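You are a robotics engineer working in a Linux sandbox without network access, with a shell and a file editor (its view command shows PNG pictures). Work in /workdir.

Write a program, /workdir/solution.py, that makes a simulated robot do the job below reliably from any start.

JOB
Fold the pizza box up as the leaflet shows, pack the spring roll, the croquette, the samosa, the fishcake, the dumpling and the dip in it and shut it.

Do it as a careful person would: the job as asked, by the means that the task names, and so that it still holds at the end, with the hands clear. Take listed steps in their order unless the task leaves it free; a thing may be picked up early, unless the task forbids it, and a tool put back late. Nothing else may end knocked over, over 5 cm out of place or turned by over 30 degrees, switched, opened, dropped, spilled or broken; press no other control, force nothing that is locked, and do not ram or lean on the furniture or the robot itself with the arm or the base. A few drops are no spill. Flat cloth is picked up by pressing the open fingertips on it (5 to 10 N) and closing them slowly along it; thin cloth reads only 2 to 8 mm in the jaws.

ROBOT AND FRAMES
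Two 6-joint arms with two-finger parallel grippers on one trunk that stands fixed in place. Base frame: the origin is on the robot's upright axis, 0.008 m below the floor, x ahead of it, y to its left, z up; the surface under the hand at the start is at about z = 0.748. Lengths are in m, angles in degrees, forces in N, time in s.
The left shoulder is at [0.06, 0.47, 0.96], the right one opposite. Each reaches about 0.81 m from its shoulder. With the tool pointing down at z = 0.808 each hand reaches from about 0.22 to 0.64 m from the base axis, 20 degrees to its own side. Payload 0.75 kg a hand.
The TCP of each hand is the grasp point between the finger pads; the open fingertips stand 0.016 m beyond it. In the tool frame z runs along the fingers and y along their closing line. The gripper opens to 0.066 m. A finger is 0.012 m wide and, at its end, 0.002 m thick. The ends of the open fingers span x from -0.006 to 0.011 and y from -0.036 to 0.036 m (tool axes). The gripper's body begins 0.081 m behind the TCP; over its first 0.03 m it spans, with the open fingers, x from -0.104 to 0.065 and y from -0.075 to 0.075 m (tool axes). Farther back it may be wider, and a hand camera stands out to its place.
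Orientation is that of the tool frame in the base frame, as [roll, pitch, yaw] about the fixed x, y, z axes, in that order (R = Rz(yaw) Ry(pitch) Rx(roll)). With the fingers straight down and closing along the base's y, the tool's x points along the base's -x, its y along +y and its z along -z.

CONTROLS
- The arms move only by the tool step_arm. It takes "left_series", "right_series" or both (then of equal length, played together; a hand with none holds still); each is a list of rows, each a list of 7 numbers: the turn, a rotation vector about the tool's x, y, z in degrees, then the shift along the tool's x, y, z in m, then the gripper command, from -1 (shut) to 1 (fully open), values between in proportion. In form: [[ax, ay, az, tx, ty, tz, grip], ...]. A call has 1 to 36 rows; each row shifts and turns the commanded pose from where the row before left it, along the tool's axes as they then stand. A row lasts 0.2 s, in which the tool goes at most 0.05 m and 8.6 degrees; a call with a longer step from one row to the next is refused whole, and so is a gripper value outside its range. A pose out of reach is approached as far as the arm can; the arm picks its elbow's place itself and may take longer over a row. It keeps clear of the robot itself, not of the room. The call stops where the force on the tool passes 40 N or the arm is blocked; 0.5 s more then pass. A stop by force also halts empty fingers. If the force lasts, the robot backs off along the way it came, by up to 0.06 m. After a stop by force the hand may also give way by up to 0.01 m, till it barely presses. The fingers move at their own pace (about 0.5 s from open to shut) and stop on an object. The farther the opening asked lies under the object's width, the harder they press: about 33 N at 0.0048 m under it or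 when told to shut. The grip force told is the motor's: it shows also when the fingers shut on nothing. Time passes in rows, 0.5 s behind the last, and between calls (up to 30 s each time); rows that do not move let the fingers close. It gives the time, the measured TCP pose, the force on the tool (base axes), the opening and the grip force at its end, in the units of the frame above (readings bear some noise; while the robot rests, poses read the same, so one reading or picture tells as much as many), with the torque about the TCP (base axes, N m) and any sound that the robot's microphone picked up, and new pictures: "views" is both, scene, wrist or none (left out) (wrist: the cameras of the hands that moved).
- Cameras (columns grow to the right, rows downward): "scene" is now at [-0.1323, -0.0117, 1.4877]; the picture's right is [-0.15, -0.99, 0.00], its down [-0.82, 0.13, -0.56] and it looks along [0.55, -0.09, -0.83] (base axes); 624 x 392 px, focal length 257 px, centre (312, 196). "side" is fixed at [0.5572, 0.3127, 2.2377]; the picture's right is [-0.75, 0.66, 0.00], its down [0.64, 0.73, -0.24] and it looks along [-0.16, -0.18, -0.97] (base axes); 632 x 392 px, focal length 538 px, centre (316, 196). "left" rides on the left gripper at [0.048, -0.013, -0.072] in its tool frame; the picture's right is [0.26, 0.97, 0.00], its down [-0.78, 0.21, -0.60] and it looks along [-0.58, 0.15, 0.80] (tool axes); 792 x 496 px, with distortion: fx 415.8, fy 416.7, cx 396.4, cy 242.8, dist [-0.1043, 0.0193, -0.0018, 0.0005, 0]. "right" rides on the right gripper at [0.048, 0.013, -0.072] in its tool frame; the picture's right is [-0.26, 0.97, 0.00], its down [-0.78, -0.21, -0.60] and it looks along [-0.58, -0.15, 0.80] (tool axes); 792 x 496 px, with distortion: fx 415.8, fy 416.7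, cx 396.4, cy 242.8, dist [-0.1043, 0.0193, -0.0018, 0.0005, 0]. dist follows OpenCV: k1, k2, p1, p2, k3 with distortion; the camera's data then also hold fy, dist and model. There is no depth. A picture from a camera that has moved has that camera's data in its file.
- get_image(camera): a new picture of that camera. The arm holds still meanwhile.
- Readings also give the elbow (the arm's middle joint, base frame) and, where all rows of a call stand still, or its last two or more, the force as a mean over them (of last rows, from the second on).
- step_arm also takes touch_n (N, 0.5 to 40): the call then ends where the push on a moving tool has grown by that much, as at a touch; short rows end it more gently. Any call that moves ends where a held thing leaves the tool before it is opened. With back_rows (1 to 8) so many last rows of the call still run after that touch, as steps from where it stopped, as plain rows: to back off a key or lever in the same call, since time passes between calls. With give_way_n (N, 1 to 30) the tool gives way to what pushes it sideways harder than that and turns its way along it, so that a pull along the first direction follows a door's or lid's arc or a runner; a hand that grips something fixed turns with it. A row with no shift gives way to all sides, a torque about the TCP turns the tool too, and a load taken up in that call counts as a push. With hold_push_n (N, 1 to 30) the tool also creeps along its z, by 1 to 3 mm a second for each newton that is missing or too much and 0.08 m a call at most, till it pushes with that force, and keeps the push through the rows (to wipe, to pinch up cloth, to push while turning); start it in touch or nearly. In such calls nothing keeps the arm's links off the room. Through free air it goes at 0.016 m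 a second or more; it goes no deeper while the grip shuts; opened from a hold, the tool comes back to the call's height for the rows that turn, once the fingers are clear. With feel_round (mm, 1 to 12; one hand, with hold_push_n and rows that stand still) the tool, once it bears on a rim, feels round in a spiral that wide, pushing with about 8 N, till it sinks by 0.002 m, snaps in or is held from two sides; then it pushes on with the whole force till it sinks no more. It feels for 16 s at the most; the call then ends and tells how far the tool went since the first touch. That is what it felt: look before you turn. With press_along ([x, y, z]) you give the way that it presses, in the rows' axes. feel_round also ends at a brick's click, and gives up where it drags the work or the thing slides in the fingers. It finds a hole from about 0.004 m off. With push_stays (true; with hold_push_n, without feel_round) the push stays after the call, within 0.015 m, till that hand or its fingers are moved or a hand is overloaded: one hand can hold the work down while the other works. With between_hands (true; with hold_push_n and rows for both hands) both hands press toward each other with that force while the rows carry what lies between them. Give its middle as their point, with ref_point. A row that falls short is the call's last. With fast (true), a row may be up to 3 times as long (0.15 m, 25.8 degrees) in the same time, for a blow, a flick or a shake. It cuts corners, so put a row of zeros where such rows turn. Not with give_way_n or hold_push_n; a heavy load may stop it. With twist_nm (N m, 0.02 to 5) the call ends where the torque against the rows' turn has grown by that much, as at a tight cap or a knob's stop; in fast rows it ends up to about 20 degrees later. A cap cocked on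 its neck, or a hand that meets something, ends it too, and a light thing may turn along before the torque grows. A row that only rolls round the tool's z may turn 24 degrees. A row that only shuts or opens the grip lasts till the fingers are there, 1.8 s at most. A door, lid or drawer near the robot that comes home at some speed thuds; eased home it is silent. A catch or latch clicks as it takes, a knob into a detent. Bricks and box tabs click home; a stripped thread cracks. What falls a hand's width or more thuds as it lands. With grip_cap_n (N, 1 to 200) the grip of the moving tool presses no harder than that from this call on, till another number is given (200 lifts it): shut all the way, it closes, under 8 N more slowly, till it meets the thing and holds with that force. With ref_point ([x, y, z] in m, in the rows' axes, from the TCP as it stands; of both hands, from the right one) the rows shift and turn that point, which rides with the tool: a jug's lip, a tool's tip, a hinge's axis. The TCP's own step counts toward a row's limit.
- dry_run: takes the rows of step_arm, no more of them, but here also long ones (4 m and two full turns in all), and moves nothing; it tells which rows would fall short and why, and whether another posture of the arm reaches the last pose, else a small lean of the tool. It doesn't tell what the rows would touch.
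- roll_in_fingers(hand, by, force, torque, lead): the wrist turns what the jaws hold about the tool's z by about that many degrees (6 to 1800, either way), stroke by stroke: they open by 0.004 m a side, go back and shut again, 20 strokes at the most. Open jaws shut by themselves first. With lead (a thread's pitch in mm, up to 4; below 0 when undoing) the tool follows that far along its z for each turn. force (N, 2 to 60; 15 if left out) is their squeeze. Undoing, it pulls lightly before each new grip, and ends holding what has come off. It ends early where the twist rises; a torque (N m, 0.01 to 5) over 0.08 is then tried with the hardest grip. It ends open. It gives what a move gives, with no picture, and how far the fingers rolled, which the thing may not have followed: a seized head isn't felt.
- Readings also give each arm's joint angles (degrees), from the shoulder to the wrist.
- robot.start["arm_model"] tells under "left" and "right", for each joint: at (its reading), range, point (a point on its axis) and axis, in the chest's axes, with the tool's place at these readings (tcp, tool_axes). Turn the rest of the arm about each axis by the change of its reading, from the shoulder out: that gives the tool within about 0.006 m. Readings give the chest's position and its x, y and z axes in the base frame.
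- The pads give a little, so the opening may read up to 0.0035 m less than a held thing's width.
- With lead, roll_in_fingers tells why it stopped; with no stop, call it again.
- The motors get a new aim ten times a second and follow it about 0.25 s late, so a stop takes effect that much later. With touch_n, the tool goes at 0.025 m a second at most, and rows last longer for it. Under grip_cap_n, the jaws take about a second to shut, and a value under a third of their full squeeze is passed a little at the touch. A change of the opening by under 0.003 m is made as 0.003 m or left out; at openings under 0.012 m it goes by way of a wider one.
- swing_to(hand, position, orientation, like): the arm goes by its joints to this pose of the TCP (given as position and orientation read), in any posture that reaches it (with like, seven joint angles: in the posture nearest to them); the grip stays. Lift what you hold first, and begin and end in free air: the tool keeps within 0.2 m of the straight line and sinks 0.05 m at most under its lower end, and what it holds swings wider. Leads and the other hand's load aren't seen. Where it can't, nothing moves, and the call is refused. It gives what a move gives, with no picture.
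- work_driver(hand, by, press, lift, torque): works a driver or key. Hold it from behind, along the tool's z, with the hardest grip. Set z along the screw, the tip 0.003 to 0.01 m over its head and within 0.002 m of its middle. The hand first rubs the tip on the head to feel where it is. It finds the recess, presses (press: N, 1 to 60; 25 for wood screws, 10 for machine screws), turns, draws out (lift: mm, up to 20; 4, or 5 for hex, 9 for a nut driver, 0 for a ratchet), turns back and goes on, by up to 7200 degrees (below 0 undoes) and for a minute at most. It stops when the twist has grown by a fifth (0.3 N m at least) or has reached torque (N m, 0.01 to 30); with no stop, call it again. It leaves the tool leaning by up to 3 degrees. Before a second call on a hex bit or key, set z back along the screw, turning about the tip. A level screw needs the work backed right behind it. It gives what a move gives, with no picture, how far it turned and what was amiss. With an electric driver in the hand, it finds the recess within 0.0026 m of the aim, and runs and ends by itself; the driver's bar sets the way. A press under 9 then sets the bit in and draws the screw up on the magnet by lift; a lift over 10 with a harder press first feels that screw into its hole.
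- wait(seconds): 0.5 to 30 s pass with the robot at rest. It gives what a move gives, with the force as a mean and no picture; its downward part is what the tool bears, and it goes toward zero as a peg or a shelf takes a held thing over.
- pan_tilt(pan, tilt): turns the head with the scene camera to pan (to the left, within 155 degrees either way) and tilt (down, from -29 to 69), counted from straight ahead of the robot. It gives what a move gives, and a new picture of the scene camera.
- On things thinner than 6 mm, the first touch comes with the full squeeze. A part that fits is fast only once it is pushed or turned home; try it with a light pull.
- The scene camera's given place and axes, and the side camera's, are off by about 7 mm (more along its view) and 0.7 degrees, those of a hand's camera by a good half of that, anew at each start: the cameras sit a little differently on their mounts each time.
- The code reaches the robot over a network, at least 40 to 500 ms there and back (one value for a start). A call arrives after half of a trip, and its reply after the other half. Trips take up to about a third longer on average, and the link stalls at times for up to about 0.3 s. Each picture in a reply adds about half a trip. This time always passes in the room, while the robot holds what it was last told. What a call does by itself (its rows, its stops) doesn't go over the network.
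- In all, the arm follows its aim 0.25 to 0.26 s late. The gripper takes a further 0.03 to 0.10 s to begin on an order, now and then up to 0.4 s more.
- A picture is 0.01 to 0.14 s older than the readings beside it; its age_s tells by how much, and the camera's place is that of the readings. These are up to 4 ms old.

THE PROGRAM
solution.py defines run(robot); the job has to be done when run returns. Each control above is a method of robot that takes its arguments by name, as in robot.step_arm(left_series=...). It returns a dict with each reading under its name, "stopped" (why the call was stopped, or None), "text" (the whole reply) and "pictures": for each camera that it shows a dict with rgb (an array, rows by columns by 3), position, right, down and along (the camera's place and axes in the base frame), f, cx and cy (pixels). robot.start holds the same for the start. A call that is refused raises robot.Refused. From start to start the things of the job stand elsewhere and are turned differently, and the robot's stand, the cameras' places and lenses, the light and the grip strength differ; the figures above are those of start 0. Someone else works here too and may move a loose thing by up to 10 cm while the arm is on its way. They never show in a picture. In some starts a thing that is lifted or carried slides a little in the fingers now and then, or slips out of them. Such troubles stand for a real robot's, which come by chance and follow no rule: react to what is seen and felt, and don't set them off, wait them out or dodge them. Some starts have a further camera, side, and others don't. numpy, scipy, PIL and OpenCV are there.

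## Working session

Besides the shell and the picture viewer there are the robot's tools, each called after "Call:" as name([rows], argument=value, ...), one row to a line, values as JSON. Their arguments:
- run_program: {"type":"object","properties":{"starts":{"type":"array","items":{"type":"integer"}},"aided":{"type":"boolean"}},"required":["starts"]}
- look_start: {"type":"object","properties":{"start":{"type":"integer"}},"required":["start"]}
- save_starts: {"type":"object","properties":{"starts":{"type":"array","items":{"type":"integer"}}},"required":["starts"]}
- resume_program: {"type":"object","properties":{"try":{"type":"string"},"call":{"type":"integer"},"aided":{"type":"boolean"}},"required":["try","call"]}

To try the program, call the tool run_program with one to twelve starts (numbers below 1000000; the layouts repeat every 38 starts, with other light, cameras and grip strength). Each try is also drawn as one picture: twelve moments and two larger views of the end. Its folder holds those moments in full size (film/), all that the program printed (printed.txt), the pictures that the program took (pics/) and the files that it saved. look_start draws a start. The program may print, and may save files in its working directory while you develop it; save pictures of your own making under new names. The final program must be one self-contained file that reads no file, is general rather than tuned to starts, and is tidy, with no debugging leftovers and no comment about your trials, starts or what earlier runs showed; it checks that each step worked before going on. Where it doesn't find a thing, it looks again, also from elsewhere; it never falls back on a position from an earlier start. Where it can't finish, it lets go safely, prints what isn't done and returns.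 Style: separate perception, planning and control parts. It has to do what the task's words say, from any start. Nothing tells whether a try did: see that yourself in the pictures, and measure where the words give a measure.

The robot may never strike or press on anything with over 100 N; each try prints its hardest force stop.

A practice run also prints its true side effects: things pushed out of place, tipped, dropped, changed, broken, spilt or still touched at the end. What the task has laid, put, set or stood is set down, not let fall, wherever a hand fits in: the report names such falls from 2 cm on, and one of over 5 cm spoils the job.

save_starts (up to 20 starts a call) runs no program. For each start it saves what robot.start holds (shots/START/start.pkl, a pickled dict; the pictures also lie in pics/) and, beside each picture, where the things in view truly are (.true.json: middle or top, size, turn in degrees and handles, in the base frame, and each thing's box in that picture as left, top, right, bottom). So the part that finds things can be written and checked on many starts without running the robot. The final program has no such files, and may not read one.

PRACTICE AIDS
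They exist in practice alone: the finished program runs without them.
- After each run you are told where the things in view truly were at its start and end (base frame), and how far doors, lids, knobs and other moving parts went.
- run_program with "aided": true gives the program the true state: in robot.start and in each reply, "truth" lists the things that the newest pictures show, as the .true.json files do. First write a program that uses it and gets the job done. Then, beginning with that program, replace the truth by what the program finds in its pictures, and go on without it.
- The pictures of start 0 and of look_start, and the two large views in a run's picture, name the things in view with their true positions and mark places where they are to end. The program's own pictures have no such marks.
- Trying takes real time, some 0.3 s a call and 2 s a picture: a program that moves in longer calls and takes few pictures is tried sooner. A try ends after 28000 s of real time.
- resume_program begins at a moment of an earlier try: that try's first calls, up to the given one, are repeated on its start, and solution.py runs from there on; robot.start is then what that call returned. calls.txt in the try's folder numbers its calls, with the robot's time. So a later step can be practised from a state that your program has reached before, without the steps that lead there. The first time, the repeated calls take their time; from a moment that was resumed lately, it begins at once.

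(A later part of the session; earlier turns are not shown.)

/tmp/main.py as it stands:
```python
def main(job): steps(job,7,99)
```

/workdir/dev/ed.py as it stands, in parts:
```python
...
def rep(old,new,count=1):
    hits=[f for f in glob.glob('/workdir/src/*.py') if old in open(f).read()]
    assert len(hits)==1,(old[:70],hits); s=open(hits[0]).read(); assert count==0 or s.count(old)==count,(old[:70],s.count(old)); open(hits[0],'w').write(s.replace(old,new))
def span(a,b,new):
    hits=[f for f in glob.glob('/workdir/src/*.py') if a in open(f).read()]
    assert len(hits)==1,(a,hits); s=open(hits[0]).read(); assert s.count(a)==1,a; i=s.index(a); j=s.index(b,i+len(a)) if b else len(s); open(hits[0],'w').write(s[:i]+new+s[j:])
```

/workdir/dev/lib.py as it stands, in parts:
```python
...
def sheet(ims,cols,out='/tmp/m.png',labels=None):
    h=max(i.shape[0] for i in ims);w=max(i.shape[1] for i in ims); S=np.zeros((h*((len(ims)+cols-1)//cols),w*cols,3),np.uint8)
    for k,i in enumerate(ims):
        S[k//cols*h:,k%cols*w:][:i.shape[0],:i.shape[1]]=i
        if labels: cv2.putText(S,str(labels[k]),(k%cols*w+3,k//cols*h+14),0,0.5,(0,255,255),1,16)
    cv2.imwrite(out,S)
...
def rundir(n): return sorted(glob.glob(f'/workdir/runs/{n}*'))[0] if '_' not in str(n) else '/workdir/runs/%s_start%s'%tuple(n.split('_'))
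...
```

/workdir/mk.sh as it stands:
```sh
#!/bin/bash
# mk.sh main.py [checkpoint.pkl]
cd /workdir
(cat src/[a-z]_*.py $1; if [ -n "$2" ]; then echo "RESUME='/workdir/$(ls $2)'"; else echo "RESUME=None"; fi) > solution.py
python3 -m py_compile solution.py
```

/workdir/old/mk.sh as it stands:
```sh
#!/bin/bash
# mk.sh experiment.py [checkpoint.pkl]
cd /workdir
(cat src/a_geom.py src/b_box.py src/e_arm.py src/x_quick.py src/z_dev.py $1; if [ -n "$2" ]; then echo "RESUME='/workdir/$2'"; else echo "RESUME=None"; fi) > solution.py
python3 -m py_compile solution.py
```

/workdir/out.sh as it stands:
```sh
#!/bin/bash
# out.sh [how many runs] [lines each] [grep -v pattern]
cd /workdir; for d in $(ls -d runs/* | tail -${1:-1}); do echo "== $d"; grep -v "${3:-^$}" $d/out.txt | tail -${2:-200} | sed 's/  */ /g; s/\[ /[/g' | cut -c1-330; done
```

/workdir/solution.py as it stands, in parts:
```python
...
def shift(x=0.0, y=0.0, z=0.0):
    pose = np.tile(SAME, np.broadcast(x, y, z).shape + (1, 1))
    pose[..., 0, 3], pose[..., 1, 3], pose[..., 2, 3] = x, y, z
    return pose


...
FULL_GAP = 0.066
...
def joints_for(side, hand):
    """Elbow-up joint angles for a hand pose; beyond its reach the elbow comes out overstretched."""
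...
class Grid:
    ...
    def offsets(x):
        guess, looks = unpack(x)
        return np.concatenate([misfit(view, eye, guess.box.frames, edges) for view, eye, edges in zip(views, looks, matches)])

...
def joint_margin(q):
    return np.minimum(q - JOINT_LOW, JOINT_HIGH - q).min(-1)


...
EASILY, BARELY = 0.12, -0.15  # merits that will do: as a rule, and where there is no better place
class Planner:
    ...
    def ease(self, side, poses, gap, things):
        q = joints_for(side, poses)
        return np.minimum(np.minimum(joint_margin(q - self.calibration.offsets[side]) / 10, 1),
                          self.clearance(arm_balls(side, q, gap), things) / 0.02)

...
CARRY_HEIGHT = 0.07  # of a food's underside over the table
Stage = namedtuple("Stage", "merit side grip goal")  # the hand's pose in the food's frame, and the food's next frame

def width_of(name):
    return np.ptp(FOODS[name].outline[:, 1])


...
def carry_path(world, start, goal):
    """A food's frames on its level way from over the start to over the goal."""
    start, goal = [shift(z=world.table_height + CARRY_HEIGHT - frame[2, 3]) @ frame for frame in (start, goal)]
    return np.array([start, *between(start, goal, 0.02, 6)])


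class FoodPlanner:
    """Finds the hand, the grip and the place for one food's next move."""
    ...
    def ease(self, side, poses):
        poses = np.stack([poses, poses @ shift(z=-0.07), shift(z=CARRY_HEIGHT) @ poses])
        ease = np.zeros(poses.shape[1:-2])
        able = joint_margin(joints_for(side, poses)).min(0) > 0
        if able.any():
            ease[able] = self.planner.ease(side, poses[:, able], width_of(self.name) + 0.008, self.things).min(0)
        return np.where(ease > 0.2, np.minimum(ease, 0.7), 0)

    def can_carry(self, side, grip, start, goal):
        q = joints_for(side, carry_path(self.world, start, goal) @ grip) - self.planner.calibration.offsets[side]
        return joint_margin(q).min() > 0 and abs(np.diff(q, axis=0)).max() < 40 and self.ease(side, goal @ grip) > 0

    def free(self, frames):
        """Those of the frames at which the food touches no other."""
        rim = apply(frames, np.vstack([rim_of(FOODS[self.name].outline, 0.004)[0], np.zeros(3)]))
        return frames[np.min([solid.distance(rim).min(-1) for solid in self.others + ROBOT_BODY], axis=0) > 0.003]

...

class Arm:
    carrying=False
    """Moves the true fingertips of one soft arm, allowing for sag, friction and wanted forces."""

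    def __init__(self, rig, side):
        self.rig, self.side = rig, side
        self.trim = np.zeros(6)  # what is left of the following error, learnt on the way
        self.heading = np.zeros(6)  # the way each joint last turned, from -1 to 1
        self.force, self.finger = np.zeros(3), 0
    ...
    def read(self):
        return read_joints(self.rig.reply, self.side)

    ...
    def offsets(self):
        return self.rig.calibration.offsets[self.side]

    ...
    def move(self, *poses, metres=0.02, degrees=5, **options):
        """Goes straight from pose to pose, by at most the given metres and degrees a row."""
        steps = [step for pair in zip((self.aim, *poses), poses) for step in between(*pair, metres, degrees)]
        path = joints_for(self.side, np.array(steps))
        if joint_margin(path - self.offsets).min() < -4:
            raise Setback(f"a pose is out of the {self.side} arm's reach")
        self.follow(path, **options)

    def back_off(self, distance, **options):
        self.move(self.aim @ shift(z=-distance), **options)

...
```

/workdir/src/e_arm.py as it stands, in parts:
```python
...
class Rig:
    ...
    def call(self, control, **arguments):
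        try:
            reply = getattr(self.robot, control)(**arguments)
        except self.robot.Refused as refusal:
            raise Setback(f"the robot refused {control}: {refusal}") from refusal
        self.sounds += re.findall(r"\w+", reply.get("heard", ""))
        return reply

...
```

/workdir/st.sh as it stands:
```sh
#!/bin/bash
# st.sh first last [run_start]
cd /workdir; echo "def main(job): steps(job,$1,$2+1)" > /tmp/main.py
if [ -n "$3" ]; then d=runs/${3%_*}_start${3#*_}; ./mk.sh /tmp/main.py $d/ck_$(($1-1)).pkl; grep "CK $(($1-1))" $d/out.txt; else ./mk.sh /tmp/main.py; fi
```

```bash
cd /workdir; cat src/h_lid.py src/i_food.py src/j_shut.py src/y_run.py src/z_dev.py
```

```text
# ===========================================================================
# Control: the lid
# ===========================================================================

def near_present(box, names, within):
    return {name: (max(box.angles[name] - within, 0), box.angles[name] + within) for name in names}


def rounded_angles(box, names):
    return [5 * round(box.angles[name] / 5) for name in names]


def raise_back_wall(bench):
    """The lid's crease is the softer one, so the fingers have to push on the back wall itself."""
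    for _ in attempts(lambda: bench.box.angles["back wall"] > 17, "the back wall does not stay up"):
        angles = rounded_angles(bench.box, LID)
        way, _ = bench.get_ready(back_wall_task(*angles))
        arm, pose = bench.arms[way.side], partial(way.pose, bench.box)
        path, push = pose(*np.transpose(behind_lid(*angles))), pose(*np.transpose(BACK_WALL_PUSH))
        if sum(angles[:2]) < 10:
            bench.slip_under(arm, pose([0.415, 0.388], 0.005, -42), -HALF_LENGTH, 9)
        arm.move(*path[1:-1], gap=0, squeeze=10)
        snap('left','scene') #DBG
        bench.slip_under(arm, [path[-1], *push[:2]], -HALF_LENGTH, 12)
        snap('left','scene') #DBG
        arm.move(*push[2:], metres=0.006)
        arm.stay(push=-5 * bench.box.frame[:3, 1], finger=0)
        bench.rig.wait(25)
        snap('left','scene') #DBG
        arm.stay(2, push=0)
        arm.move(pose(0.2, 0.036, -48), pose(0.3, 0.045, -52), metres=0.012)
        arm.move(pose(0.38, 0.1, -45))
        bench.expect({"back wall": 40, "lid": 20})
        bench.glance(dict.fromkeys(BACK, (0, 70)))
        bench.rest(arm)
        bench.look(arm, dict.fromkeys(BACK, (0, 70)))


def fold_wings(bench):
    for name in WINGS:
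        for _ in attempts(lambda: bench.box.angles[name] > 80, f"the {name} does not stay in"):
            way, _ = bench.get_ready(wing_task(name, *rounded_angles(bench.box, (*BACK, name))))
            twist(bench, way, name, bench.box, 30)
            bench.look(bench.arms[way.side], near_present(bench.box, BACK, 16) | {name: (0, 130)})


def fold_flap(bench):
    for _ in attempts(lambda: bench.box.angles["lid flap"] > 72, "the lid flap does not stay in"):
        way, _ = bench.get_ready(flap_task(*rounded_angles(bench.box, LID)))
        arm, box = bench.arms[way.side], bench.box

        def lead(*states):
            wall, lid, flap = np.vstack([np.linspace(*pair, 10) for pair in zip(states, states[1:])]).T
            arm.move(*way.pose(lid_at(box, wall, lid), flap))

        arm.move(*way.pose(box, box.angles["lid flap"], back=[0.04, 0]), gap=way.gap)
        arm.settle()
        arm.grip_card()
        lead([box.angles[name] for name in LID], *FLAP_FOLD[:2])
        bench.rig.wait(30)
        snap('left','scene') #DBG
        lead(*FLAP_FOLD[1:])
        arm.let_go(way.gap)
        arm.back_off(0.06)
        bench.expect(dict(zip(LID, (25, 37, 85))))
        bench.look(arm, dict.fromkeys(BACK, (0, 60)) | {"lid flap": (0, 120)})


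# ===========================================================================
# Control: packing
# ===========================================================================

FOOD_SQUEEZE = 4  # N; soft food keeps a dent from 7 N on


def bring_box_near(bench):
    raise_back_wall(bench)
    bench.release_hold()
    tasks = [closing_task(*rounded_angles(bench.box, LID)), *[reach_task(food.slot) for food in reversed(FOODS.values())]]
    bench.move_box(tasks)


def sight_food(bench, arm, name):
    """Finds a food precisely from close above; tells whether it lies where it was thought to."""
    expected, period = bench.world.foods[name], FOODS[name].period
    found = find_foods(bench.rig.views([arm.side]), [name], place(expected), 0, expected[2, 3]).get(name)
    if found is None or np.linalg.norm(place(found) - place(expected)) > 0.02:
        return False
    turned = (yaw_of(found) - yaw_of(expected) + period / 2) % period - period / 2
    bench.world.foods[name] = flat_pose(*place(found), yaw_of(expected) + turned)
    return True


def seek_food(bench, name):
    """Looks over the board, the box and the table between them, from more and more places, till the food is found."""
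    world, arm = bench.world, bench.arms["right"]
    bench.rest(bench.arms["left"])
    targets = np.linspace(place(world.board), place(bench.box.frame), 3)
    stances, views = [arm.joints], []
    for target in [*targets, *targets]:
        for q in most_varied(bench.planner.viewpoints(arm.side, [target], 0.33), stances, 1):
            stances.append(q)
            bench.travel(arm, forward(arm.side, q), FULL_GAP)
            views += bench.rig.views([arm.side])
        found = find_foods(views, FOODS, targets[1], 0.33, world.table_height + BOARD_HEIGHT / 2)
        if len(found) == len(FOODS):
            break
    world.foods |= {other: world.on_surface(frame) for other, frame in found.items()}
    if name not in found:
        raise Setback(f"the {name} was not found")


def pick(arm, name, pose):
    """Takes a food softly; tells whether it is in the jaws."""
    arm.move(pose @ shift(z=-0.04), gap=width_of(name) + 0.018)
    arm.settle()
    arm.move(pose, metres=0.008)
    dbg('pick lag',mm(place(arm.hand)-place(pose))) #DBG
    if place(arm.hand)[2] < place(pose)[2] + 0.007:
        arm.settle(0.002)
        fsnap(arm,name) #DBG
        arm.stay(4, gap=0, squeeze=FOOD_SQUEEZE)
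        arm.shut(FOOD_SQUEEZE)
        fsnap(arm,name) #DBG
        if holds(arm, name):
            return True
    arm.let_go(width_of(name) + 0.018)
    arm.back_off(0.07)
    return False


def holds(arm, name):
    return -0.014 < arm.gap - width_of(name) < 0.006


def set_down(bench, arm, name, grip, frame):
    arm.move(carry_path(bench.world, frame, frame)[0] @ grip, metres=0.012)
    arm.settle()
    arm.move(shift(z=0.001) @ frame @ grip, metres=0.008)
    dbg('place lag',mm(place(arm.hand)-place(arm.aim))) #DBG
    fsnap(arm,name) #DBG
    arm.carrying = False
    arm.stay(4, gap=arm.gap + 0.012)
    arm.back_off(0.07, metres=0.012)
    bench.world.foods[name] = frame


def carry(bench, arm, name, stage):
    """Takes the held food to the stage's goal; if that can't be got at any more, puts it back."""
    world, start = bench.world, bench.world.foods.pop(name)
    in_box, place_in_box = world.in_box(stage.goal), inverse(bench.box.frame) @ stage.goal
    arm.carrying = True
    try:
        arm.move(*carry_path(world, start, stage.goal) @ stage.grip, metres=0.012, degrees=6)
        bench.look(arm, roam=False)
        goal = bench.box.frame @ place_in_box if in_box else stage.goal
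        if not FoodPlanner(bench.planner, name).can_carry(arm.side, stage.grip, stage.goal, goal):
            raise Setback(f"the place for the {name} has got out of reach")
        set_down(bench, arm, name, stage.grip, goal)
    except Setback:
        arm.carrying = False
        arm.stay()
        if holds(arm, name):
            set_down(bench, arm, name, stage.grip, start)
            raise
        arm.back_off(0.03)


def pack(bench, name):
    world = bench.world

    def is_packed():
        return name in world.foods and FoodPlanner(bench.planner, name).is_home()

    for _ in attempts(is_packed, f"the {name} did not get into the box", 7):
        if name not in world.foods:
            seek_food(bench, name)
            continue
        stage = FoodPlanner(bench.planner, name).next_stage()
        dbg('stage',name,stage.side,'tilt',round(np.degrees(np.arccos(-stage.grip[2,2]))),'merit %.2f'%stage.merit,mm(place(world.foods[name])),'->',mm(place(stage.goal))) #DBG
        arm = bench.arms[stage.side]
        bench.rest(bench.arms[OTHER[stage.side]])
        bench.travel(arm, world.foods[name] @ stage.grip @ shift(z=-0.07), FULL_GAP)
        if sight_food(bench, arm, name) and pick(arm, name, world.foods[name] @ stage.grip):
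            carry(bench, arm, name, stage)
            arm.stay(2, gap=FULL_GAP)
            if name in world.foods and sight_food(bench, arm, name):
                continue
        world.foods.pop(name, None)


# ===========================================================================
# Control: shutting the box
# ===========================================================================

def push_lid_over(bench, push, stop):
    """While the box is stopped from the front, one finger stands the back wall up and the other one tips the lid."""
    pusher, stopper = bench.arms[push.side], bench.arms[stop.side]
    pose, backward = partial(push.pose, bench.box), bench.box.frame[:3, 1]
    stops = stop.pose(bench.box, *np.transpose(BOX_STOP))
    bench.travel(stopper, stops[0], 0)
    stopper.move(stops[1])
    stopper.settle()
    stopper.move(stops[2], metres=0.005)
    pusher.move(*pose(*np.transpose(behind_lid(*rounded_angles(bench.box, LID))))[1:-1], gap=0, squeeze=200)
    pusher.settle()
    snap('left','scene') #DBG
    pusher.move(pose(0.185, 0.006, -48), *pose(*np.transpose(BACK_WALL_PUSH))[:-1], metres=0.008)
    stopper.stay(2, push=3 * backward, finger=0)
    snap('left','scene') #DBG
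    for share in np.linspace(0, 1, 5)[1:]:
        key = np.add(np.multiply(BACK_WALL_PUSH[-2], 1 - share), np.multiply(LID_PUSH[0], share))
        pusher.move(*[pose(*key, -share * FULL_GAP / 2)] * 2, gap=share * FULL_GAP)
        snap('left','scene') #DBG
    path = pose(*np.transpose(LID_PUSH), -FULL_GAP / 2)
    pusher.move(path[1], metres=0.003, push=-4 * backward, finger=pusher.finger_toward(-Z))
    snap('left','scene') #DBG
    pusher.move(path[2], degrees=2)
    snap('left','scene') #DBG
    pusher.move(path[3], degrees=1, push=0)
    stopper.stay(2, push=0)
    stopper.move(stops[1], stops[0] @ shift(z=-0.02))
    stopper.move(stop.pose(bench.box, *tuck_key(*FLAP_TUCK[0])) @ shift(z=-0.03), gap=FULL_GAP)
    bench.expect({"back wall": 88, "lid": 70})
    bench.look(stopper, {"back wall": (50, 92), "lid": (20, 90)}, roam=False)


def tuck_flap(bench, way):
    """One finger brings the lid down while the other keeps the flap inside the front wall; then the lid is pressed home."""
    arm = bench.arms[way.side]
    for i, (lid, lean, gap) in enumerate(FLAP_TUCK):
        arm.move(*[way.pose(bench.box, *tuck_key(lid, lean, gap))] * 3, gap=gap, squeeze=200, metres=0.005, degrees=3)
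        if i == 0:
            arm.settle()
        snap('right','scene') #DBG
    arm.press(-6 * Z, arm.finger_toward(Z))
    bench.rig.wait(30)
    snap('right','scene') #DBG
    arm.stay(2, push=0)
    arm.back_off(0.09, metres=0.008)


def shut_box(bench):
    push, stop = bench.get_ready(closing_task(*rounded_angles(bench.box, LID)))
    push_lid_over(bench, push, stop)
    tuck_flap(bench, stop)
    bench.arms[push.side].back_off(0.08, metres=0.01)
    bench.expect(dict.fromkeys(LID + WINGS, 90))
    for arm in bench.arms.values():
        bench.rest(arm)
    bench.look(bench.arms[stop.side], {"back wall": (50, 92), "lid": (20, 96)})


# ===========================================================================
# Control: the whole job
# ===========================================================================

def attempts(is_done, complaint, count=3):
    """Counts off attempts till the work is done."""
    for attempt in range(count):
        if is_done():
            return
        yield attempt
    if not is_done():
        raise Setback(complaint)


STEPS = [("find the things", Bench.survey), ("fold the sides up", fold_sides), ("fold the ears in", fold_ears),
         ("roll the front wall over", fold_front), ("raise the back wall", raise_back_wall),
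         ("fold the wings in", fold_wings), ("fold the lid flap in", fold_flap),
         ("bring the box to the board", bring_box_near),
         *[(f"pack the {name}", partial(pack, name=name)) for name in FOODS], ("shut the box", shut_box)]

# ---- development harness ----
import pickle, builtins, time, traceback, sys
np.set_printoptions(precision=3, suppress=True, linewidth=200)
class Log:
    def __init__(s,robot):
        s.robot=robot; s.log=[]; s.start=robot.start; s.Refused=robot.Refused; s.T={}; s.age={}; s.add('start',{},robot.start)
    def add(s,n,k,r):
        s.log.append((n,k,{a:(b if a!='pictures' else {c:{x:y for x,y in p.items() if x!='rgb'} for c,p in b.items()}) for a,b in r.items() if a!='text'}))
        for c,p in r.get('pictures',{}).items():
            p['file']='c%04d_%s.jpg'%(s.n(),c); cv2.imwrite(p['file'],p['rgb'][...,::-1],[cv2.IMWRITE_JPEG_QUALITY,95,cv2.IMWRITE_JPEG_SAMPLING_FACTOR,cv2.IMWRITE_JPEG_SAMPLING_FACTOR_444])
        if n=='step_arm': s.T={}
        for t in r.get('truth',[]) if r.get('pictures') else []: s.T[t['name'].replace('pizza box ','').replace('left','near').replace('right','far').replace('lid wing','wing')]=t
        if r.get('stopped'): dbg('STOPPED',r['stopped'][:110])
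        if r.get('heard'): dbg('HEARD',r['heard'])
    def n(s): return len(s.log)-1+CALL0
    def __getattr__(s,n):
        if n.startswith('__'): raise AttributeError(n)
        def f(**k):
            r=getattr(s.robot,n)(**k); s.add(n,k,r); return r
        return f
def dbg(*a): builtins.print('[%d]'%LOG.n() if LOG else '',*a,file=OUT or sys.stdout,flush=True)
def short(n): return ''.join(w[0] for w in n.split())+('g' if 'wing' in n else '')
def mm(v): return ' '.join(str(int(round(1e3*x))) for x in np.ravel(v))
class _P(pickle.Pickler):
    def persistent_id(s,o):
        if o is LOG and o is not None: return 'LOG'
        if (isinstance(o,type) or type(o) is type(dbg)) and globals().get(o.__name__) is o and o.__module__==Log.__module__: return o.__name__
class _U(pickle.Unpickler):
    def persistent_load(s,i): return globals()[i]
def dump(name,state):
    with open(name,'wb') as f: _P(f).dump(state)
def load(name): return _U(open(name,'rb')).load()
def checkpoint(name,state): dump('ck_%s.pkl'%name.replace(' ','_'),(LOG.n(),state)); dbg('CK',name,'t=%d real=%d'%(state.rig.reply['clock'],time.time()-T0))
def light(v): return dict(camera=v.camera,joints=v.joints,gaps=v.gaps,picture={k:x for k,x in v.picture.items() if k!='rgb'})
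def box_report(b,names=()):
    T=LOG.T; t=T.get('pizza box'); s='box %s y%.1f'%(mm(place(b.frame)[:2]),yaw_of(b.frame))
    if t: s+=' err %s %.1f t%g'%(mm(place(b.frame)-t['centre']),yaw_of(b.frame)-t['yaw'],t['tilt'])
    for n in PANELS:
        tv=T.get(n,{}).get('now')
        if n in names or (tv is not None and abs(tv-b.angles[n])>6): s+=' %s%s=%d'%('' if n in names else '!',short(n),round(b.angles[n]))+('' if tv is None else '/%d'%round(tv))
    return s
def snap(*cams):
    if 'truth' not in LOG.start: return
    for c in cams: r=LOG.get_image(camera=c)
    t=LOG.T.get('pizza box'); R=[x for n,k,x in LOG.log if 'clock' in x and 'left_wrist_force' in x][-1]; h=cams[0]
    dbg('snap',*([mm(t['centre']),'y%g t%g'%(t['yaw'],t['tilt'])] if t else []),*['%s%d'%(short(n),round(LOG.T[n]['now'])) for n in PANELS if n in LOG.T and abs(LOG.T[n]['now'])>1],'F%d,%d,%d g%.1f'%(*R[h+'_wrist_force'],R[h+'_finger_gap']*1e3))
def fsnap(arm,name):
    if 'truth' not in LOG.start: return
    LOG.get_image(camera=arm.side); t=LOG.T.get(name); dbg('  ',name,*([mm(t['centre']),'y%g t%g'%(t['yaw'],t['tilt']),'in hand',mm(apply(inverse(arm.hand),t['centre']))] if t else []),'g%.1f f%.1f'%(arm.gap*1e3,arm.rig.reply[arm.side+'_finger_force']))
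LOOKS=[]; FLOOKS=[]
def _foods(r,views,names,*a):
    FLOOKS.append(dict(views=[light(v) for v in views],names=list(names),args=a,truth=dict(LOG.T),result=r)); dump('flooks.pkl',FLOOKS); T=LOG.T
    dbg('foods',len(FLOOKS)-1,*[n[:3]+(':none' if n not in r else ':?' if n not in T else ':'+mm((place(r[n])-T[n]['centre'])[:2]).replace(' ',',')) for n in names])
def wrap(owner,name,after):
    get,put=(owner.__getitem__,owner.__setitem__) if isinstance(owner,dict) else (partial(getattr,owner),partial(setattr,owner)); f=get(name)
    def g(*a,**k):
        try: r=f(*a,**k)
        except Setback as e:
            if LOG: after(e,*a,**k)
            raise
        if LOG: after(r,*a,**k)
        return r
    put(name,g)
def _track(r,views,world,ranges,*a,**k):
    bad=isinstance(r,Setback); LOOKS.append(dict(n=LOG.n(),views=[light(v) for v in views],frame=world.box.frame,angles=world.box.angles,ranges=ranges,truth=dict(LOG.T),result=None if bad else (r.frame,r.angles)))
    dbg('look',len(LOOKS)-1,*(('FAIL',r,box_report(world.box,ranges)) if bad else (box_report(r,ranges),)))
def _survey(r,b):
    if isinstance(r,Setback): return
    c=b.rig.calibration; T={t['name']:t for n,k,x in LOG.log for t in x.get('truth',[])}; LOG.T={'pizza box':T['pizza box']} if T else {}
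    dbg('survey',box_report(b.box),'leaf',mm(place(b.world.leaflet)[:2]),round(yaw_of(b.world.leaflet)),'off',*[o.round(1) for o in c.offsets.values()],*[n[:2]+(str(round(1e3*np.linalg.norm((place(F)-T[n]['centre'])[:2]))) if n in T else '') for n,F in b.world.foods.items()])
def _cal(r,views,*a): dump('survey.pkl',[light(v) for v in views])
wrap(globals(),'find_foods',_foods); wrap(globals(),'track_box',_track); wrap(globals(),'calibrate',_cal); wrap(globals(),'find_things',_cal); wrap(Bench,'survey',_survey)
def wayname(w): return w.side[0]+str([round(float(x),3) if not isinstance(x,str) else short(x) for x in w.pose.args]+[float(x) for x in w.pose.keywords.values()]).replace(' ','').replace("'",'').replace('.0,',',').replace('.0]',']')
wrap(Planner,'find_move',lambda r,*a:dbg('MOVE',*((r,) if isinstance(r,Setback) else (wayname(r[0]),'to',mm(place(r[1][-1])[:2]),round(yaw_of(r[1][-1]))))))
wrap(Bench,'get_ready',lambda r,*a:isinstance(r,Setback) or dbg('ready',*[wayname(w) for w in r]))
wrap(Arm,'grip_card',lambda r,a:0.0012<a.gap<0.003 or dbg('grip gap',a.gap))
STEPS[0]=(STEPS[0][0],lambda b:b.survey())
def steps(job,a,b=99):
    for i,(text,action) in list(enumerate(STEPS))[a:b]: action(job); checkpoint(str(i),job)
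LOG=OUT=None; CALL0=0; T0=time.time()
def run(robot):
    global LOG,OUT,CALL0,T0
    OUT=open('out.txt','w'); LOG=Log(robot); T0=time.time()
    if RESUME: CALL0,job=load(RESUME)
    else: job=Bench(LOG)
    try: main(job)
    except Exception as e: dbg('EXC',[(f.name,f.lineno) for f in traceback.extract_tb(e.__traceback__) if f.name!='g'][2:],repr(e))
    finally: pickle.dump(LOG.log,open('log.pkl','wb')); dump('looks.pkl',(job.rig.calibration,job.world,LOOKS)); checkpoint('end',job)
```

```bash
cd /workdir; cat dev/ed.py; cat dev/lib.py; cat dev/fl.py; ./out.sh 1 60
```

```text
import sys,glob
def rep(old,new,count=1):
    hits=[f for f in glob.glob('/workdir/src/*.py') if old in open(f).read()]
    assert len(hits)==1,(old[:70],hits); s=open(hits[0]).read(); assert count==0 or s.count(old)==count,(old[:70],s.count(old)); open(hits[0],'w').write(s.replace(old,new))
def span(a,b,new):
    hits=[f for f in glob.glob('/workdir/src/*.py') if a in open(f).read()]
    assert len(hits)==1,(a,hits); s=open(hits[0]).read(); assert s.count(a)==1,a; i=s.index(a); j=s.index(b,i+len(a)) if b else len(s); open(hits[0],'w').write(s[:i]+new+s[j:])
import pickle,json,glob,sys,time,os
for f in sorted(glob.glob('/workdir/src/[a-y]_*.py')): exec(compile(open(f).read(),f,'exec'))
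np.set_printoptions(precision=3,suppress=True,linewidth=200)
def things(s):
    T={}
    for f in glob.glob(f'/workdir/shots/{s}/pics/*.true.json'):
        for t in json.load(open(f))['things']: T[t['name']]=t
    return T
def overlay(view,world,eye=None,names=PARTS,scale=1.0):
    eye=view.eye if eye is None else eye; im=np.clip(view.colour[...,::-1]*view.calibration.gains[view.camera][::-1]*190,0,255).astype(np.uint8).copy(); im[view.hidden,0]=110
    e=match_edges(view,eye,world,names,0.002,3); uv=view.project(moved(part_frames(world)[e.parts],e.points),eye); im=cv2.resize(im,None,fx=scale,fy=scale,interpolation=cv2.INTER_AREA)
    for p,w in zip((uv+0.5)*scale-0.5,e.weights): cv2.circle(im,np.int32(p*16).tolist(),20,(0,0,255) if w==0 else (0,255,0) if w==1 else (255,255,0),-1,16,4)
    return im
def sheet(ims,cols,out='/tmp/m.png',labels=None):
    h=max(i.shape[0] for i in ims);w=max(i.shape[1] for i in ims); S=np.zeros((h*((len(ims)+cols-1)//cols),w*cols,3),np.uint8)
    for k,i in enumerate(ims):
        S[k//cols*h:,k%cols*w:][:i.shape[0],:i.shape[1]]=i
        if labels: cv2.putText(S,str(labels[k]),(k%cols*w+3,k//cols*h+14),0,0.5,(0,255,255),1,16)
    cv2.imwrite(out,S)
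exec(compile(open('/workdir/src/z_dev.py').read(),'/workdir/src/z_dev.py','exec'))
def rundir(n): return sorted(glob.glob(f'/workdir/runs/{n}*'))[0] if '_' not in str(n) else '/workdir/runs/%s_start%s'%tuple(n.split('_'))
def revive(d,l,cal):
    v=View.__new__(View); v.camera=l['camera']; v.calibration=cal; v.picture=l['picture']|{'rgb':cv2.imread(d+'/'+l['picture']['file'])[...,::-1]}; v.joints=l['joints']; v.gaps=l['gaps']; v.hidden=v.robot_mask()
    colour=cv2.GaussianBlur(v.picture["rgb"].astype(np.float32),(0,0),1.0)+3; v.colour=colour/np.percentile(colour[...,0][~v.hidden],80); return v
def offline_world(s):
    f,b,l,m,foods=pickle.load(open('/workdir/dev/worlds.pkl','rb'))[s]; w=World(Box(f),b,l); w.table_map=m; w.foods=foods; return w
def plan_pic(w,boxes,k=0.75):
    im=np.uint8(np.dstack([w.table_map[0]>0,w.table_map[1]>0,w.table_map[0]>0])*200).copy(); P=lambda F,o:[np.int32(TABLE_GRID.cells(apply(F,at_height(o,0)))[:,::-1])]
    im[:45]//=2; cv2.fillPoly(im,P(w.board,BOARD_OUTLINE),(150,80,30)); cv2.fillPoly(im,P(w.leaflet,rectangle(.0965,.21)+(.0965,0)),(0,200,255))
    for n,F in w.foods.items(): cv2.fillPoly(im,P(F,FOODS[n].outline),(255,255,255))
    for b,c in zip(boxes,[(0,0,0),(0,0,255),(255,0,0),(255,0,255),(0,120,0),(0,120,120)]*3):
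        for n,F in zip(PANELS,b.frames): cv2.polylines(im,P(F,PANELS[n].outline),True,c)
    return cv2.resize(im[::-1,::-1][30:,40:340],None,fx=k,fy=k,interpolation=cv2.INTER_AREA)
exec(open('/workdir/dev/lib.py').read())
d=rundir(sys.argv[1]); cal,w,looks=load(d+'/looks.pkl'); F=load(d+'/flooks.pkl'); ims=[]; sc=float(sys.argv[2])
for i in sys.argv[3:]:
    l=F[int(i)]
    for v in l['views'][-3:]:
        v=revive(d,v,cal); im=v.picture['rgb'][...,::-1].copy(); im[v.hidden,0]=90
        for n,f in l['result'].items(): cv2.polylines(im,[np.int32(v.project(apply(f,at_height(FOODS[n].outline,FOODS[n].height*FOODS[n].widest)),v.eye))],True,(0,255,0),2)
        ims.append(cv2.resize(im,None,fx=sc,fy=sc,interpolation=cv2.INTER_AREA))
sheet(ims,min(int(1400/(792*sc)),len(ims)))
== runs/070_start23
[636] MOVE l[ns,0,0,1] to 388 50 -8
[643] look 0 box 386 219 y-1.3 err 5 -1 2 -0.3 t0
[656] look 1 box 389 51 y-7.0 err 5 -1 2 -0.0 t0
[656] CK 7 t=1159 real=38
[656] stage spring roll right tilt 29 merit 0.31 435 -181 752 -> 341 92 745
[661] foods 0 spr:8,5
[664] pick lag 0 -3 2
[669] spring roll 429 -179 762 y-102 t0 in hand 6 9 -3 g44.1 f0.0
[672] spring roll 433 -179 762 y-95 t2 in hand 6 6 -7 g23.6 f4.4
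[678] look 2 box 388 51 y-7.3 err 4 -1 2 -0.3 t0
[684] place lag 1 1 1
[685] spring roll 337 87 755 y-92 t2 in hand 8 3 -4 g23.6 f4.1
[690] foods 1 spr:5,10
[690] CK 8 t=1210 real=88
[690] stage croquette right tilt 21 merit 0.30 490 -237 752 -> 442 64 745
[694] foods 2 cro:6,-3
[700] pick lag -1 4 1
[705] croquette 484 -236 763 y-111 t0 in hand -3 -6 -7 g48.6 f0.1
[708] croquette 483 -237 762 y-114 t0 in hand 3 -8 -7 g28.5 f3.4
[714] look 3 box 392 51 y-7.5 err 6 -2 2 -0.5 t0
[720] place lag -1 0 0
[721] croquette 440 69 756 y-99 t1 in hand 4 -7 -5 g28.5 f3.0
[726] foods 3 cro:5,-2
[726] CK 9 t=1259 real=129
[726] stage samosa right tilt 33 merit 0.10 522 -159 752 -> 404 108 745
[729] foods 4 sam:0,-2
[735] pick lag 0 -2 0
[736] samosa 521 -157 760 y-96 t0 in hand 1 3 -3 g65.7 f0.1
[739] samosa 524 -162 760 y-95 t0 in hand 1 -3 -3 g47.9 f3.4
[745] look 4 box 389 53 y-7.5 err 6 0 2 -0.5 t0
[749] place lag -2 1 1
[750] samosa 522 -160 761 y-90 t3 in hand 1 -2 -1 g46.4 f4.6
[752] EXC [('steps', 2366), ('pack', 2199), ('carry', 2172)] Setback('the place for the samosa has got out of reach')
[752] CK end t=1301 real=163
```

```bash
cd /workdir; cat > /tmp/e.py <<'EOF'
exec(open('/workdir/dev/ed.py').read())
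rep('''Stage = namedtuple("Stage"''','''FOOD_HOVER = shift(0.022, 0, -0.075)  # from a grip to where the hand's camera sees the whole food
Stage = namedtuple("Stage"''')
rep("poses = np.stack([poses, poses @ shift(z=-0.07), shift(z=CARRY_HEIGHT) @ poses])","poses = np.stack([poses, poses @ FOOD_HOVER, shift(z=CARRY_HEIGHT) @ poses])")
span("    def can_carry(self, side, grip, start, goal):","    def free(self",'''    def can_carry(self, side, grip, start, goal):
        q = joints_for(side, carry_path(self.world, start, goal) @ grip) - self.planner.calibration.offsets[side]
        return joint_margin(q).min() > 0 and abs(np.diff(q, axis=0)).max() < 40

    def can_place(self, side, pose):
        return self.planner.ease(side, pose, width_of(self.name), self.things) > BARELY

''')
rep("if not FoodPlanner(bench.planner, name).can_carry(arm.side, stage.grip, stage.goal, goal):","if not FoodPlanner(bench.planner, name).can_place(arm.side, goal @ stage.grip):")
rep("    arm.back_off(0.07, metres=0.012)\n    bench.world.foods[name] = frame","    arm.move(frame @ grip @ shift(z=-0.055), frame @ grip @ FOOD_HOVER, metres=0.012)\n    bench.world.foods[name] = frame")
rep("world.foods[name] @ stage.grip @ shift(z=-0.07), FULL_GAP)","world.foods[name] @ stage.grip @ FOOD_HOVER, FULL_GAP)")
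EOF
python3 /tmp/e.py; ./st.sh 10 14 070_23; sed -i 's/^class Arm:$/class Arm:\n    carrying=False/' solution.py
```

```text
[726] CK 9 t=1259 real=129
```

Call:
resume_program(try="070_start23", call=726, aided=true)

```text
start 23: the program ran to its end; ended at 1746 s after 249 calls; force stops 0; side effects: samosa was let fall 5 cm into its place; picture: runs/071_start23/film.png
truly, at the start (base frame, m): pizza box middle [0.434, 0.171, 0.741], turned -9.0 degrees; spring roll middle [0.429, -0.179, 0.762], turned -102.0 degrees; pizza box inside top [0.435, 0.173, 0.743], turned -9.0 degrees; croquette middle [0.484, -0.236, 0.763], turned -111.0 degrees; samosa middle [0.521, -0.157, 0.76], turned -96.0 degrees; fishcake middle [0.559, -0.262, 0.759], turned -106.0 degrees; dumpling middle [0.597, -0.184, 0.763], turned -114.0 degrees; dip middle [0.653, -0.242, 0.765], turned -91.0 degrees; pizza box left front ear middle [0.288, 0.061, 0.741], turned to -0.0 degrees (shut 90.0, open 0.0); pizza box front wall middle [0.413, 0.04, 0.741], turned to -0.0 degrees (shut 90.0, open 0.0); pizza box wall top middle [0.409, 0.012, 0.741], turned to -0.0 degrees (shut 90.0, open 0.0); pizza box left side middle [0.309, 0.191, 0.741], turned to 0.0 degrees (shut 90.0, open 0.0); pizza box inner wall middle [0.404, -0.016, 0.741], turned to 0.0 degrees (shut 90.0, open 0.0); pizza box right front ear middle [0.538, 0.02, 0.741], turned to -0.0 degrees (shut 90.0, open 0.0); pizza box right side middle [0.56, 0.151, 0.741], turned to 0.0 degrees (shut 90.0, open 0.0); pizza box left back ear middle [0.33, 0.321, 0.741], turned to 0.0 degrees (shut 90.0, open 0.0)
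truly, at the end (base frame, m): pizza box middle [0.392, 0.033, 0.741], turned -9.0 degrees; spring roll middle [0.345, 0.07, 0.755], turned -94.0 degrees; pizza box inside top [0.392, 0.035, 0.743], turned -9.0 degrees; croquette middle [0.449, 0.051, 0.756], turned -99.0 degrees; samosa middle [0.414, 0.083, 0.753], turned -123.0 degrees; fishcake middle [0.388, 0.029, 0.752], turned -112.0 degrees; dumpling middle [0.422, -0.017, 0.756], turned -62.0 degrees; dip middle [0.344, -0.004, 0.758], turned -72.0 degrees; pizza box left side middle [0.292, 0.049, 0.767], turned to 89.7 degrees (shut 90.0, open 0.0); pizza box wall top middle [0.376, -0.069, 0.792], turned to 90.3 degrees (shut 90.0, open 0.0); pizza box inner wall middle [0.377, -0.065, 0.767], turned to 88.9 degrees (shut 90.0, open 0.0); pizza box left back ear middle [0.335, 0.144, 0.767], turned to 95.1 degrees (shut 90.0, open 0.0); pizza box front wall middle [0.376, -0.072, 0.767], turned to 89.4 degrees (shut 90.0, open 0.0); pizza box left lid wing middle [0.323, 0.227, 0.876], turned to 88.2 degrees (shut 90.0, open 0.0); pizza box right side middle [0.493, 0.018, 0.767], turned to 89.2 degrees (shut 90.0, open 0.0); pizza box back wall middle [0.411, 0.158, 0.758], turned to 41.0 degrees (shut 90.0, open 0.0)
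truly, parts that move: pizza box left front ear turns from 90 (shut) to 0 (open) degrees: -0 at the start, -0 to 89.6 on the way, 89.6 at the end; pizza box front wall turns from 90 (shut) to 0 (open) degrees: -0 at the start, -0 to 90.5 on the way, 89.4 at the end; pizza box wall top turns from 90 (shut) to 0 (open) degrees: -0 at the start, -0 to 90.5 on the way, 90.3 at the end; pizza box left side turns from 90 (shut) to 0 (open) degrees: 0 at the start, 0 to 89.7 on the way, 89.7 at the end; pizza box inner wall turns from 90 (shut) to 0 (open) degrees: 0 at the start, 0 to 88.9 on the way, 88.9 at the end; pizza box right front ear turns from 90 (shut) to 0 (open) degrees: -0 at the start, -0 to 89.6 on the way, 89.6 at the end; pizza box right side turns from 90 (shut) to 0 (open) degrees: 0 at the start, 0 to 89.2 on the way, 89.2 at the end; pizza box left back ear turns from 90 (shut) to 0 (open) degrees: 0 at the start, 0 to 110.4 on the way, 95.1 at the end
```

```bash
cd /workdir; ./out.sh 1 90
```

```text
== runs/071_start23
[726] stage samosa right tilt 33 merit 0.10 522 -159 752 -> 404 108 745
[729] foods 0 sam:9,1
[734] pick lag 0 -1 -1
[735] samosa 521 -157 760 y-96 t0 in hand 8 4 -9 g65.7 f0.1
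[738] samosa 524 -161 760 y-94 t2 in hand 11 0 -8 g42.2 f3.5
[740] STOPPED stopped in row 1 (right hand): the held thing left the tool; the commanded pose is now the measured one
[746] foods 1 spr:none cro:none sam:none fis:12,1 dum:13,4 dip:8,0
[749] foods 2 spr:8,-6 cro:8,-5 sam:2,1 fis:12,1 dum:13,4 dip:8,0
[749] stage samosa left tilt 0 merit 0.49 403 72 745 -> 404 108 745
[753] foods 3 sam:-1,2
[756] pick lag -1 2 -3
[758] samosa 401 71 753 y-130 t0 in hand 2 2 -3 g65.7 f0.1
[761] samosa 399 66 753 y-130 t0 in hand 2 7 -1 g48.3 f2.4
[766] look 0 box 389 52 y-7.1 err 6 -1 2 -0.1 t0
[770] place lag 1 2 0
[771] samosa 403 104 753 y-121 t0 in hand 3 7 -1 g48.3 f2.9
[776] foods 4 sam:-1,2
[776] CK 10 t=1358 real=90
[776] stage fishcake right tilt 15 merit 0.28 571 -261 752 -> 388 48 745
[780] foods 5 fis:9,-1
[786] pick lag 0 0 2
[787] fishcake 559 -262 759 y-106 t0 in hand 9 6 -2 g65.7 f0.1
[790] fishcake 561 -262 759 y-105 t0 in hand 9 5 -2 g45.6 f3.4
[796] look 1 box 389 52 y-7.5 err 6 -1 2 -0.5 t0
[800] place lag -1 1 3
[801] fishcake 379 48 752 y-110 t0 in hand 10 3 0 g45.2 f3.2
[806] foods 6 fis:8,1
[806] CK 11 t=1403 real=128
[806] stage dumpling right tilt 15 merit 0.38 610 -180 752 -> 421 1 745
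[809] foods 7 dum:7,-3
[815] pick lag -1 -1 -4
[818] dumpling 597 -184 763 y-114 t0 in hand 5 6 -6 g63.1 f0.1
[821] dumpling 597 -186 763 y-113 t0 in hand 4 5 -8 g37.2 f3.5
[827] look 2 box 390 53 y-7.4 err 7 0 2 -0.4 t0
[831] place lag -1 0 1
[832] dumpling 414 4 757 y-60 t0 in hand -1 6 -5 g37.2 f4.0
[837] foods 8 dum:7,2
[837] CK 12 t=1443 real=164
[837] stage dip right tilt 15 merit 0.29 661 -242 752 -> 346 12 745
[841] foods 9 dip:none
[845] foods 10 spr:none cro:none sam:none fis:none dum:none dip:4,-1
[849] foods 11 spr:none cro:11,2 sam:none fis:none dum:7,0 dip:7,-3
[852] foods 12 spr:5,-3 cro:6,-1 sam:2,1 fis:5,-1 dum:6,0 dip:7,-3
[852] stage dip right tilt 15 merit 0.39 610 -184 752 -> 346 12 745
[855] foods 13 dip:5,-5
[861] pick lag -1 1 -1
[862] dip 603 -181 765 y-92 t0 in hand -2 6 -8 g63.1 f0.0
[865] dip 603 -181 765 y-92 t0 in hand 0 7 -9 g38.4 f5.0
[871] look 3 box 388 52 y-7.5 err 5 -1 2 -0.5 t0
[876] place lag -2 1 0
[877] dip 337 14 758 y-70 t0 in hand -1 5 -6 g38.4 f5.6
[882] foods 14 dip:5,0
[882] CK 13 t=1552 real=272
[888] look 4 box 390 50 y-7.1 err 7 -3 2 -0.1 t0
[888] ready l[0,0] r[0,0]
[900] snap 383 52 741 y-7 t0 fw89 wt90 bw52 l6 nbe93 nwg88 fbe93 fwg79 F-2,0,2 g0.0
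[904] snap 383 52 741 y-7 t0 fw89 wt90 bw73 l8 nbe93 nwg88 fbe93 fwg79 F1,0,-4 g0.0
[907] snap 384 53 745 y-7 t2 fw90 wt90 bw76 l5 nbe93 nwg88 fbe93 fwg79 F-1,2,1 g15.6
[910] snap 383 52 741 y-7 t0 fw90 wt90 bw88 l5 nbe93 nwg88 fbe93 fwg79 F0,0,2 g32.3
[913] snap 383 51 741 y-7 t0 fw90 wt90 bw91 l8 nbe93 nwg88 fbe93 fwg79 F0,0,1 g49.4
[916] snap 383 51 741 y-7 t0 fw90 wt90 bw89 l10 nbe93 nwg88 fbe93 fwg79 F-2,2,3 g66.1
[919] snap 383 51 741 y-7 t0 fw90 wt90 bw91 l26 nbe93 nwg88 fbe93 fwg79 F0,3,-3 g65.7
[922] snap 394 44 741 y-10 t0 fw90 wt90 bw91 l40 nbe107 nwg88 fbe107 fwg79 F-4,15,12 g65.7
[930] look 5 box 402 32 y-10.1 err 8 -2 2 -0.1 t0 bw=93/91 l=89/34 !lf=86/110 !nbe=91/110 !fbe=94/110
[934] snap 394 34 741 y-10 t0 fw89 wt90 iw89 bw91 l40 lf129 nbe102 fbe101 F-6,-6,0 g61.9
[937] snap 394 34 741 y-10 t0 fw89 wt90 iw89 bw91 l40 lf87 nbe101 fbe101 F0,1,2 g62.3
[940] snap 394 34 741 y-10 t0 fw89 wt90 iw89 bw91 l40 lf87 nbe101 fbe101 F2,3,0 g36.5
[943] snap 394 34 741 y-10 t0 fw89 wt90 iw89 bw91 l40 lf87 nbe101 fbe101 F0,1,2 g30.4
[946] snap 394 34 741 y-10 t0 fw89 wt90 iw89 bw91 l40 lf98 nbe101 fbe101 F-4,-5,1 g60.4
[949] snap 394 34 741 y-10 t0 fw89 wt90 iw89 bw91 l40 nbe101 nwg88 fbe101 F1,0,2 g60.4
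[954] snap 394 34 741 y-10 t0 fw89 wt90 iw89 bw91 l40 nbe101 nwg88 fbe101 F0,1,3 g60.4
[963] look 6 FAIL the back wall was not seen clearly box 402 32 y-10.1 err 10 -1 2 -1.1 t0 bw=90/41 l=90/19 !lf=90/83 !fwg=90/78
[967] look 7 FAIL the back wall was not seen clearly box 402 32 y-10.1 err 10 -1 2 -1.1 t0 bw=90/41 l=90/19
[971] look 8 FAIL the box was not seen clearly box 402 32 y-10.1 err 10 -1 2 -1.1 t0 bw=90/41 l=90
[975] look 9 FAIL the box was not seen clearly box 402 32 y-10.1 err 10 -1 2 -1.1 t0 bw=90/41 l=90
[975] EXC [('steps', 2370), ('shut_box', 2269), ('look', 1733), ('track_box', 893)] Setback('the box was not seen clearly')
[975] CK end t=1745 real=559
```

```bash
cd /workdir; cat dev/cl.py; ls runs/071_start23/*.jpg | sed 's/.*\///' | tr '\n' ' ' | cut -c1-2500; cat > dev/ims.py <<'EOF'
exec(open('/workdir/dev/lib.py').read())
# ims.py RUN scale cols call[:x0,y0,x1,y1]...
d=rundir(sys.argv[1]); sc=float(sys.argv[2]); ims=[]; labels=[]
for a in sys.argv[4:]:
    n,_,crop=a.partition(':')
    for f in sorted(glob.glob(d+'/c%04d_*.jpg'%int(n))):
        im=cv2.imread(f)
        if crop: x0,y0,x1,y1=map(int,crop.split(',')); im=im[y0:y1,x0:x1]
        k=min(792*sc/im.shape[1],496*sc/im.shape[0]); ims.append(cv2.resize(im,None,fx=k,fy=k,interpolation=cv2.INTER_AREA if k<1 else cv2.INTER_CUBIC)); labels.append(os.path.basename(f)[1:-4])
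if os.path.exists('/tmp/m.png'): os.remove('/tmp/m.png')
sheet(ims,int(sys.argv[3]),labels=labels)
EOF
python3 dev/ims.py 071_23 0.55 3 735 738 918 921 928 929 922:150,60,400,260 930:150,60,400,260 933
```

```text
exec(open('/workdir/dev/lib.py').read())
d=rundir(sys.argv[1]); L=pickle.load(open(d+'/log.pkl','rb')); cal,w,looks=load(d+'/looks.pkl'); n0=load(d+'/ck_end.pkl')[0]-len(L)+1; a,b=int(sys.argv[2]),int(sys.argv[3])
for i in range(a,b+1):
    n,k,r=L[i-n0]
    if n!='step_arm': continue
    F=([l['result'][0] for l in looks if l['n']<=i and l['result']] or [looks[0]['frame']])[-1]
    for h in HANDS:
        if h+'_series' in k:
            R=np.array(k[h+'_series']); q=read_joints(r,h); H=inverse(F)@forward(h,q+cal.offsets[h]); g=r[h+'_finger_gap']; T=apply(H,[(0,g/2,0),(0,-g/2,0)])*1e3
            print(i,h[0],len(R),'%.0f,%.0f,%.1f|%.0f,%.0f,%.1f'%tuple(T.ravel()),'F%d,%d,%d'%tuple(r[h+'_wrist_force']),'g%.1f/%.0f f%.0f'%(g*1e3,(R[-1,6]+1)*33,r[h+'_finger_force']),*(q.round().astype(int) if i==a or len(sys.argv)>4 else ()),(r['stopped'] or '')[:40])
c0000_right.jpg c0729_right.jpg c0735_right.jpg c0738_right.jpg c0746_right.jpg c0749_right.jpg c0753_left.jpg c0758_left.jpg c0761_left.jpg c0764_left.jpg c0765_right.jpg c0766_scene.jpg c0771_left.jpg c0776_left.jpg c0780_right.jpg c0787_right.jpg c0790_right.jpg c0794_right.jpg c0795_left.jpg c0796_scene.jpg c0801_right.jpg c0806_right.jpg c0809_right.jpg c0818_right.jpg c0821_right.jpg c0825_right.jpg c0826_left.jpg c0827_scene.jpg c0832_right.jpg c0837_right.jpg c0841_right.jpg c0845_right.jpg c0849_right.jpg c0852_right.jpg c0855_right.jpg c0862_right.jpg c0865_right.jpg c0869_right.jpg c0870_left.jpg c0871_scene.jpg c0877_right.jpg c0882_right.jpg c0886_left.jpg c0887_right.jpg c0888_scene.jpg c0899_left.jpg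 c0900_scene.jpg c0903_left.jpg c0904_scene.jpg c0906_left.jpg c0907_scene.jpg c0909_left.jpg c0910_scene.jpg c0912_left.jpg c0913_scene.jpg c0915_left.jpg c0916_scene.jpg c0918_left.jpg c0919_scene.jpg c0921_left.jpg c0922_scene.jpg c0928_right.jpg c0929_left.jpg c0930_scene.jpg c0933_right.jpg c0934_scene.jpg c0936_right.jpg c0937_scene.jpg c0939_right.jpg c0940_scene.jpg c0942_right.jpg c0943_scene.jpg c0945_right.jpg c0946_scene.jpg c0948_right.jpg c0949_scene.jpg c0953_right.jpg c0954_scene.jpg c0961_right.jpg c0962_left.jpg c0963_scene.jpg c0966_right.jpg c0967_scene.jpg c0970_right.jpg c0971_scene.jpg c0974_right.jpg c0975_scene.jpg 
```

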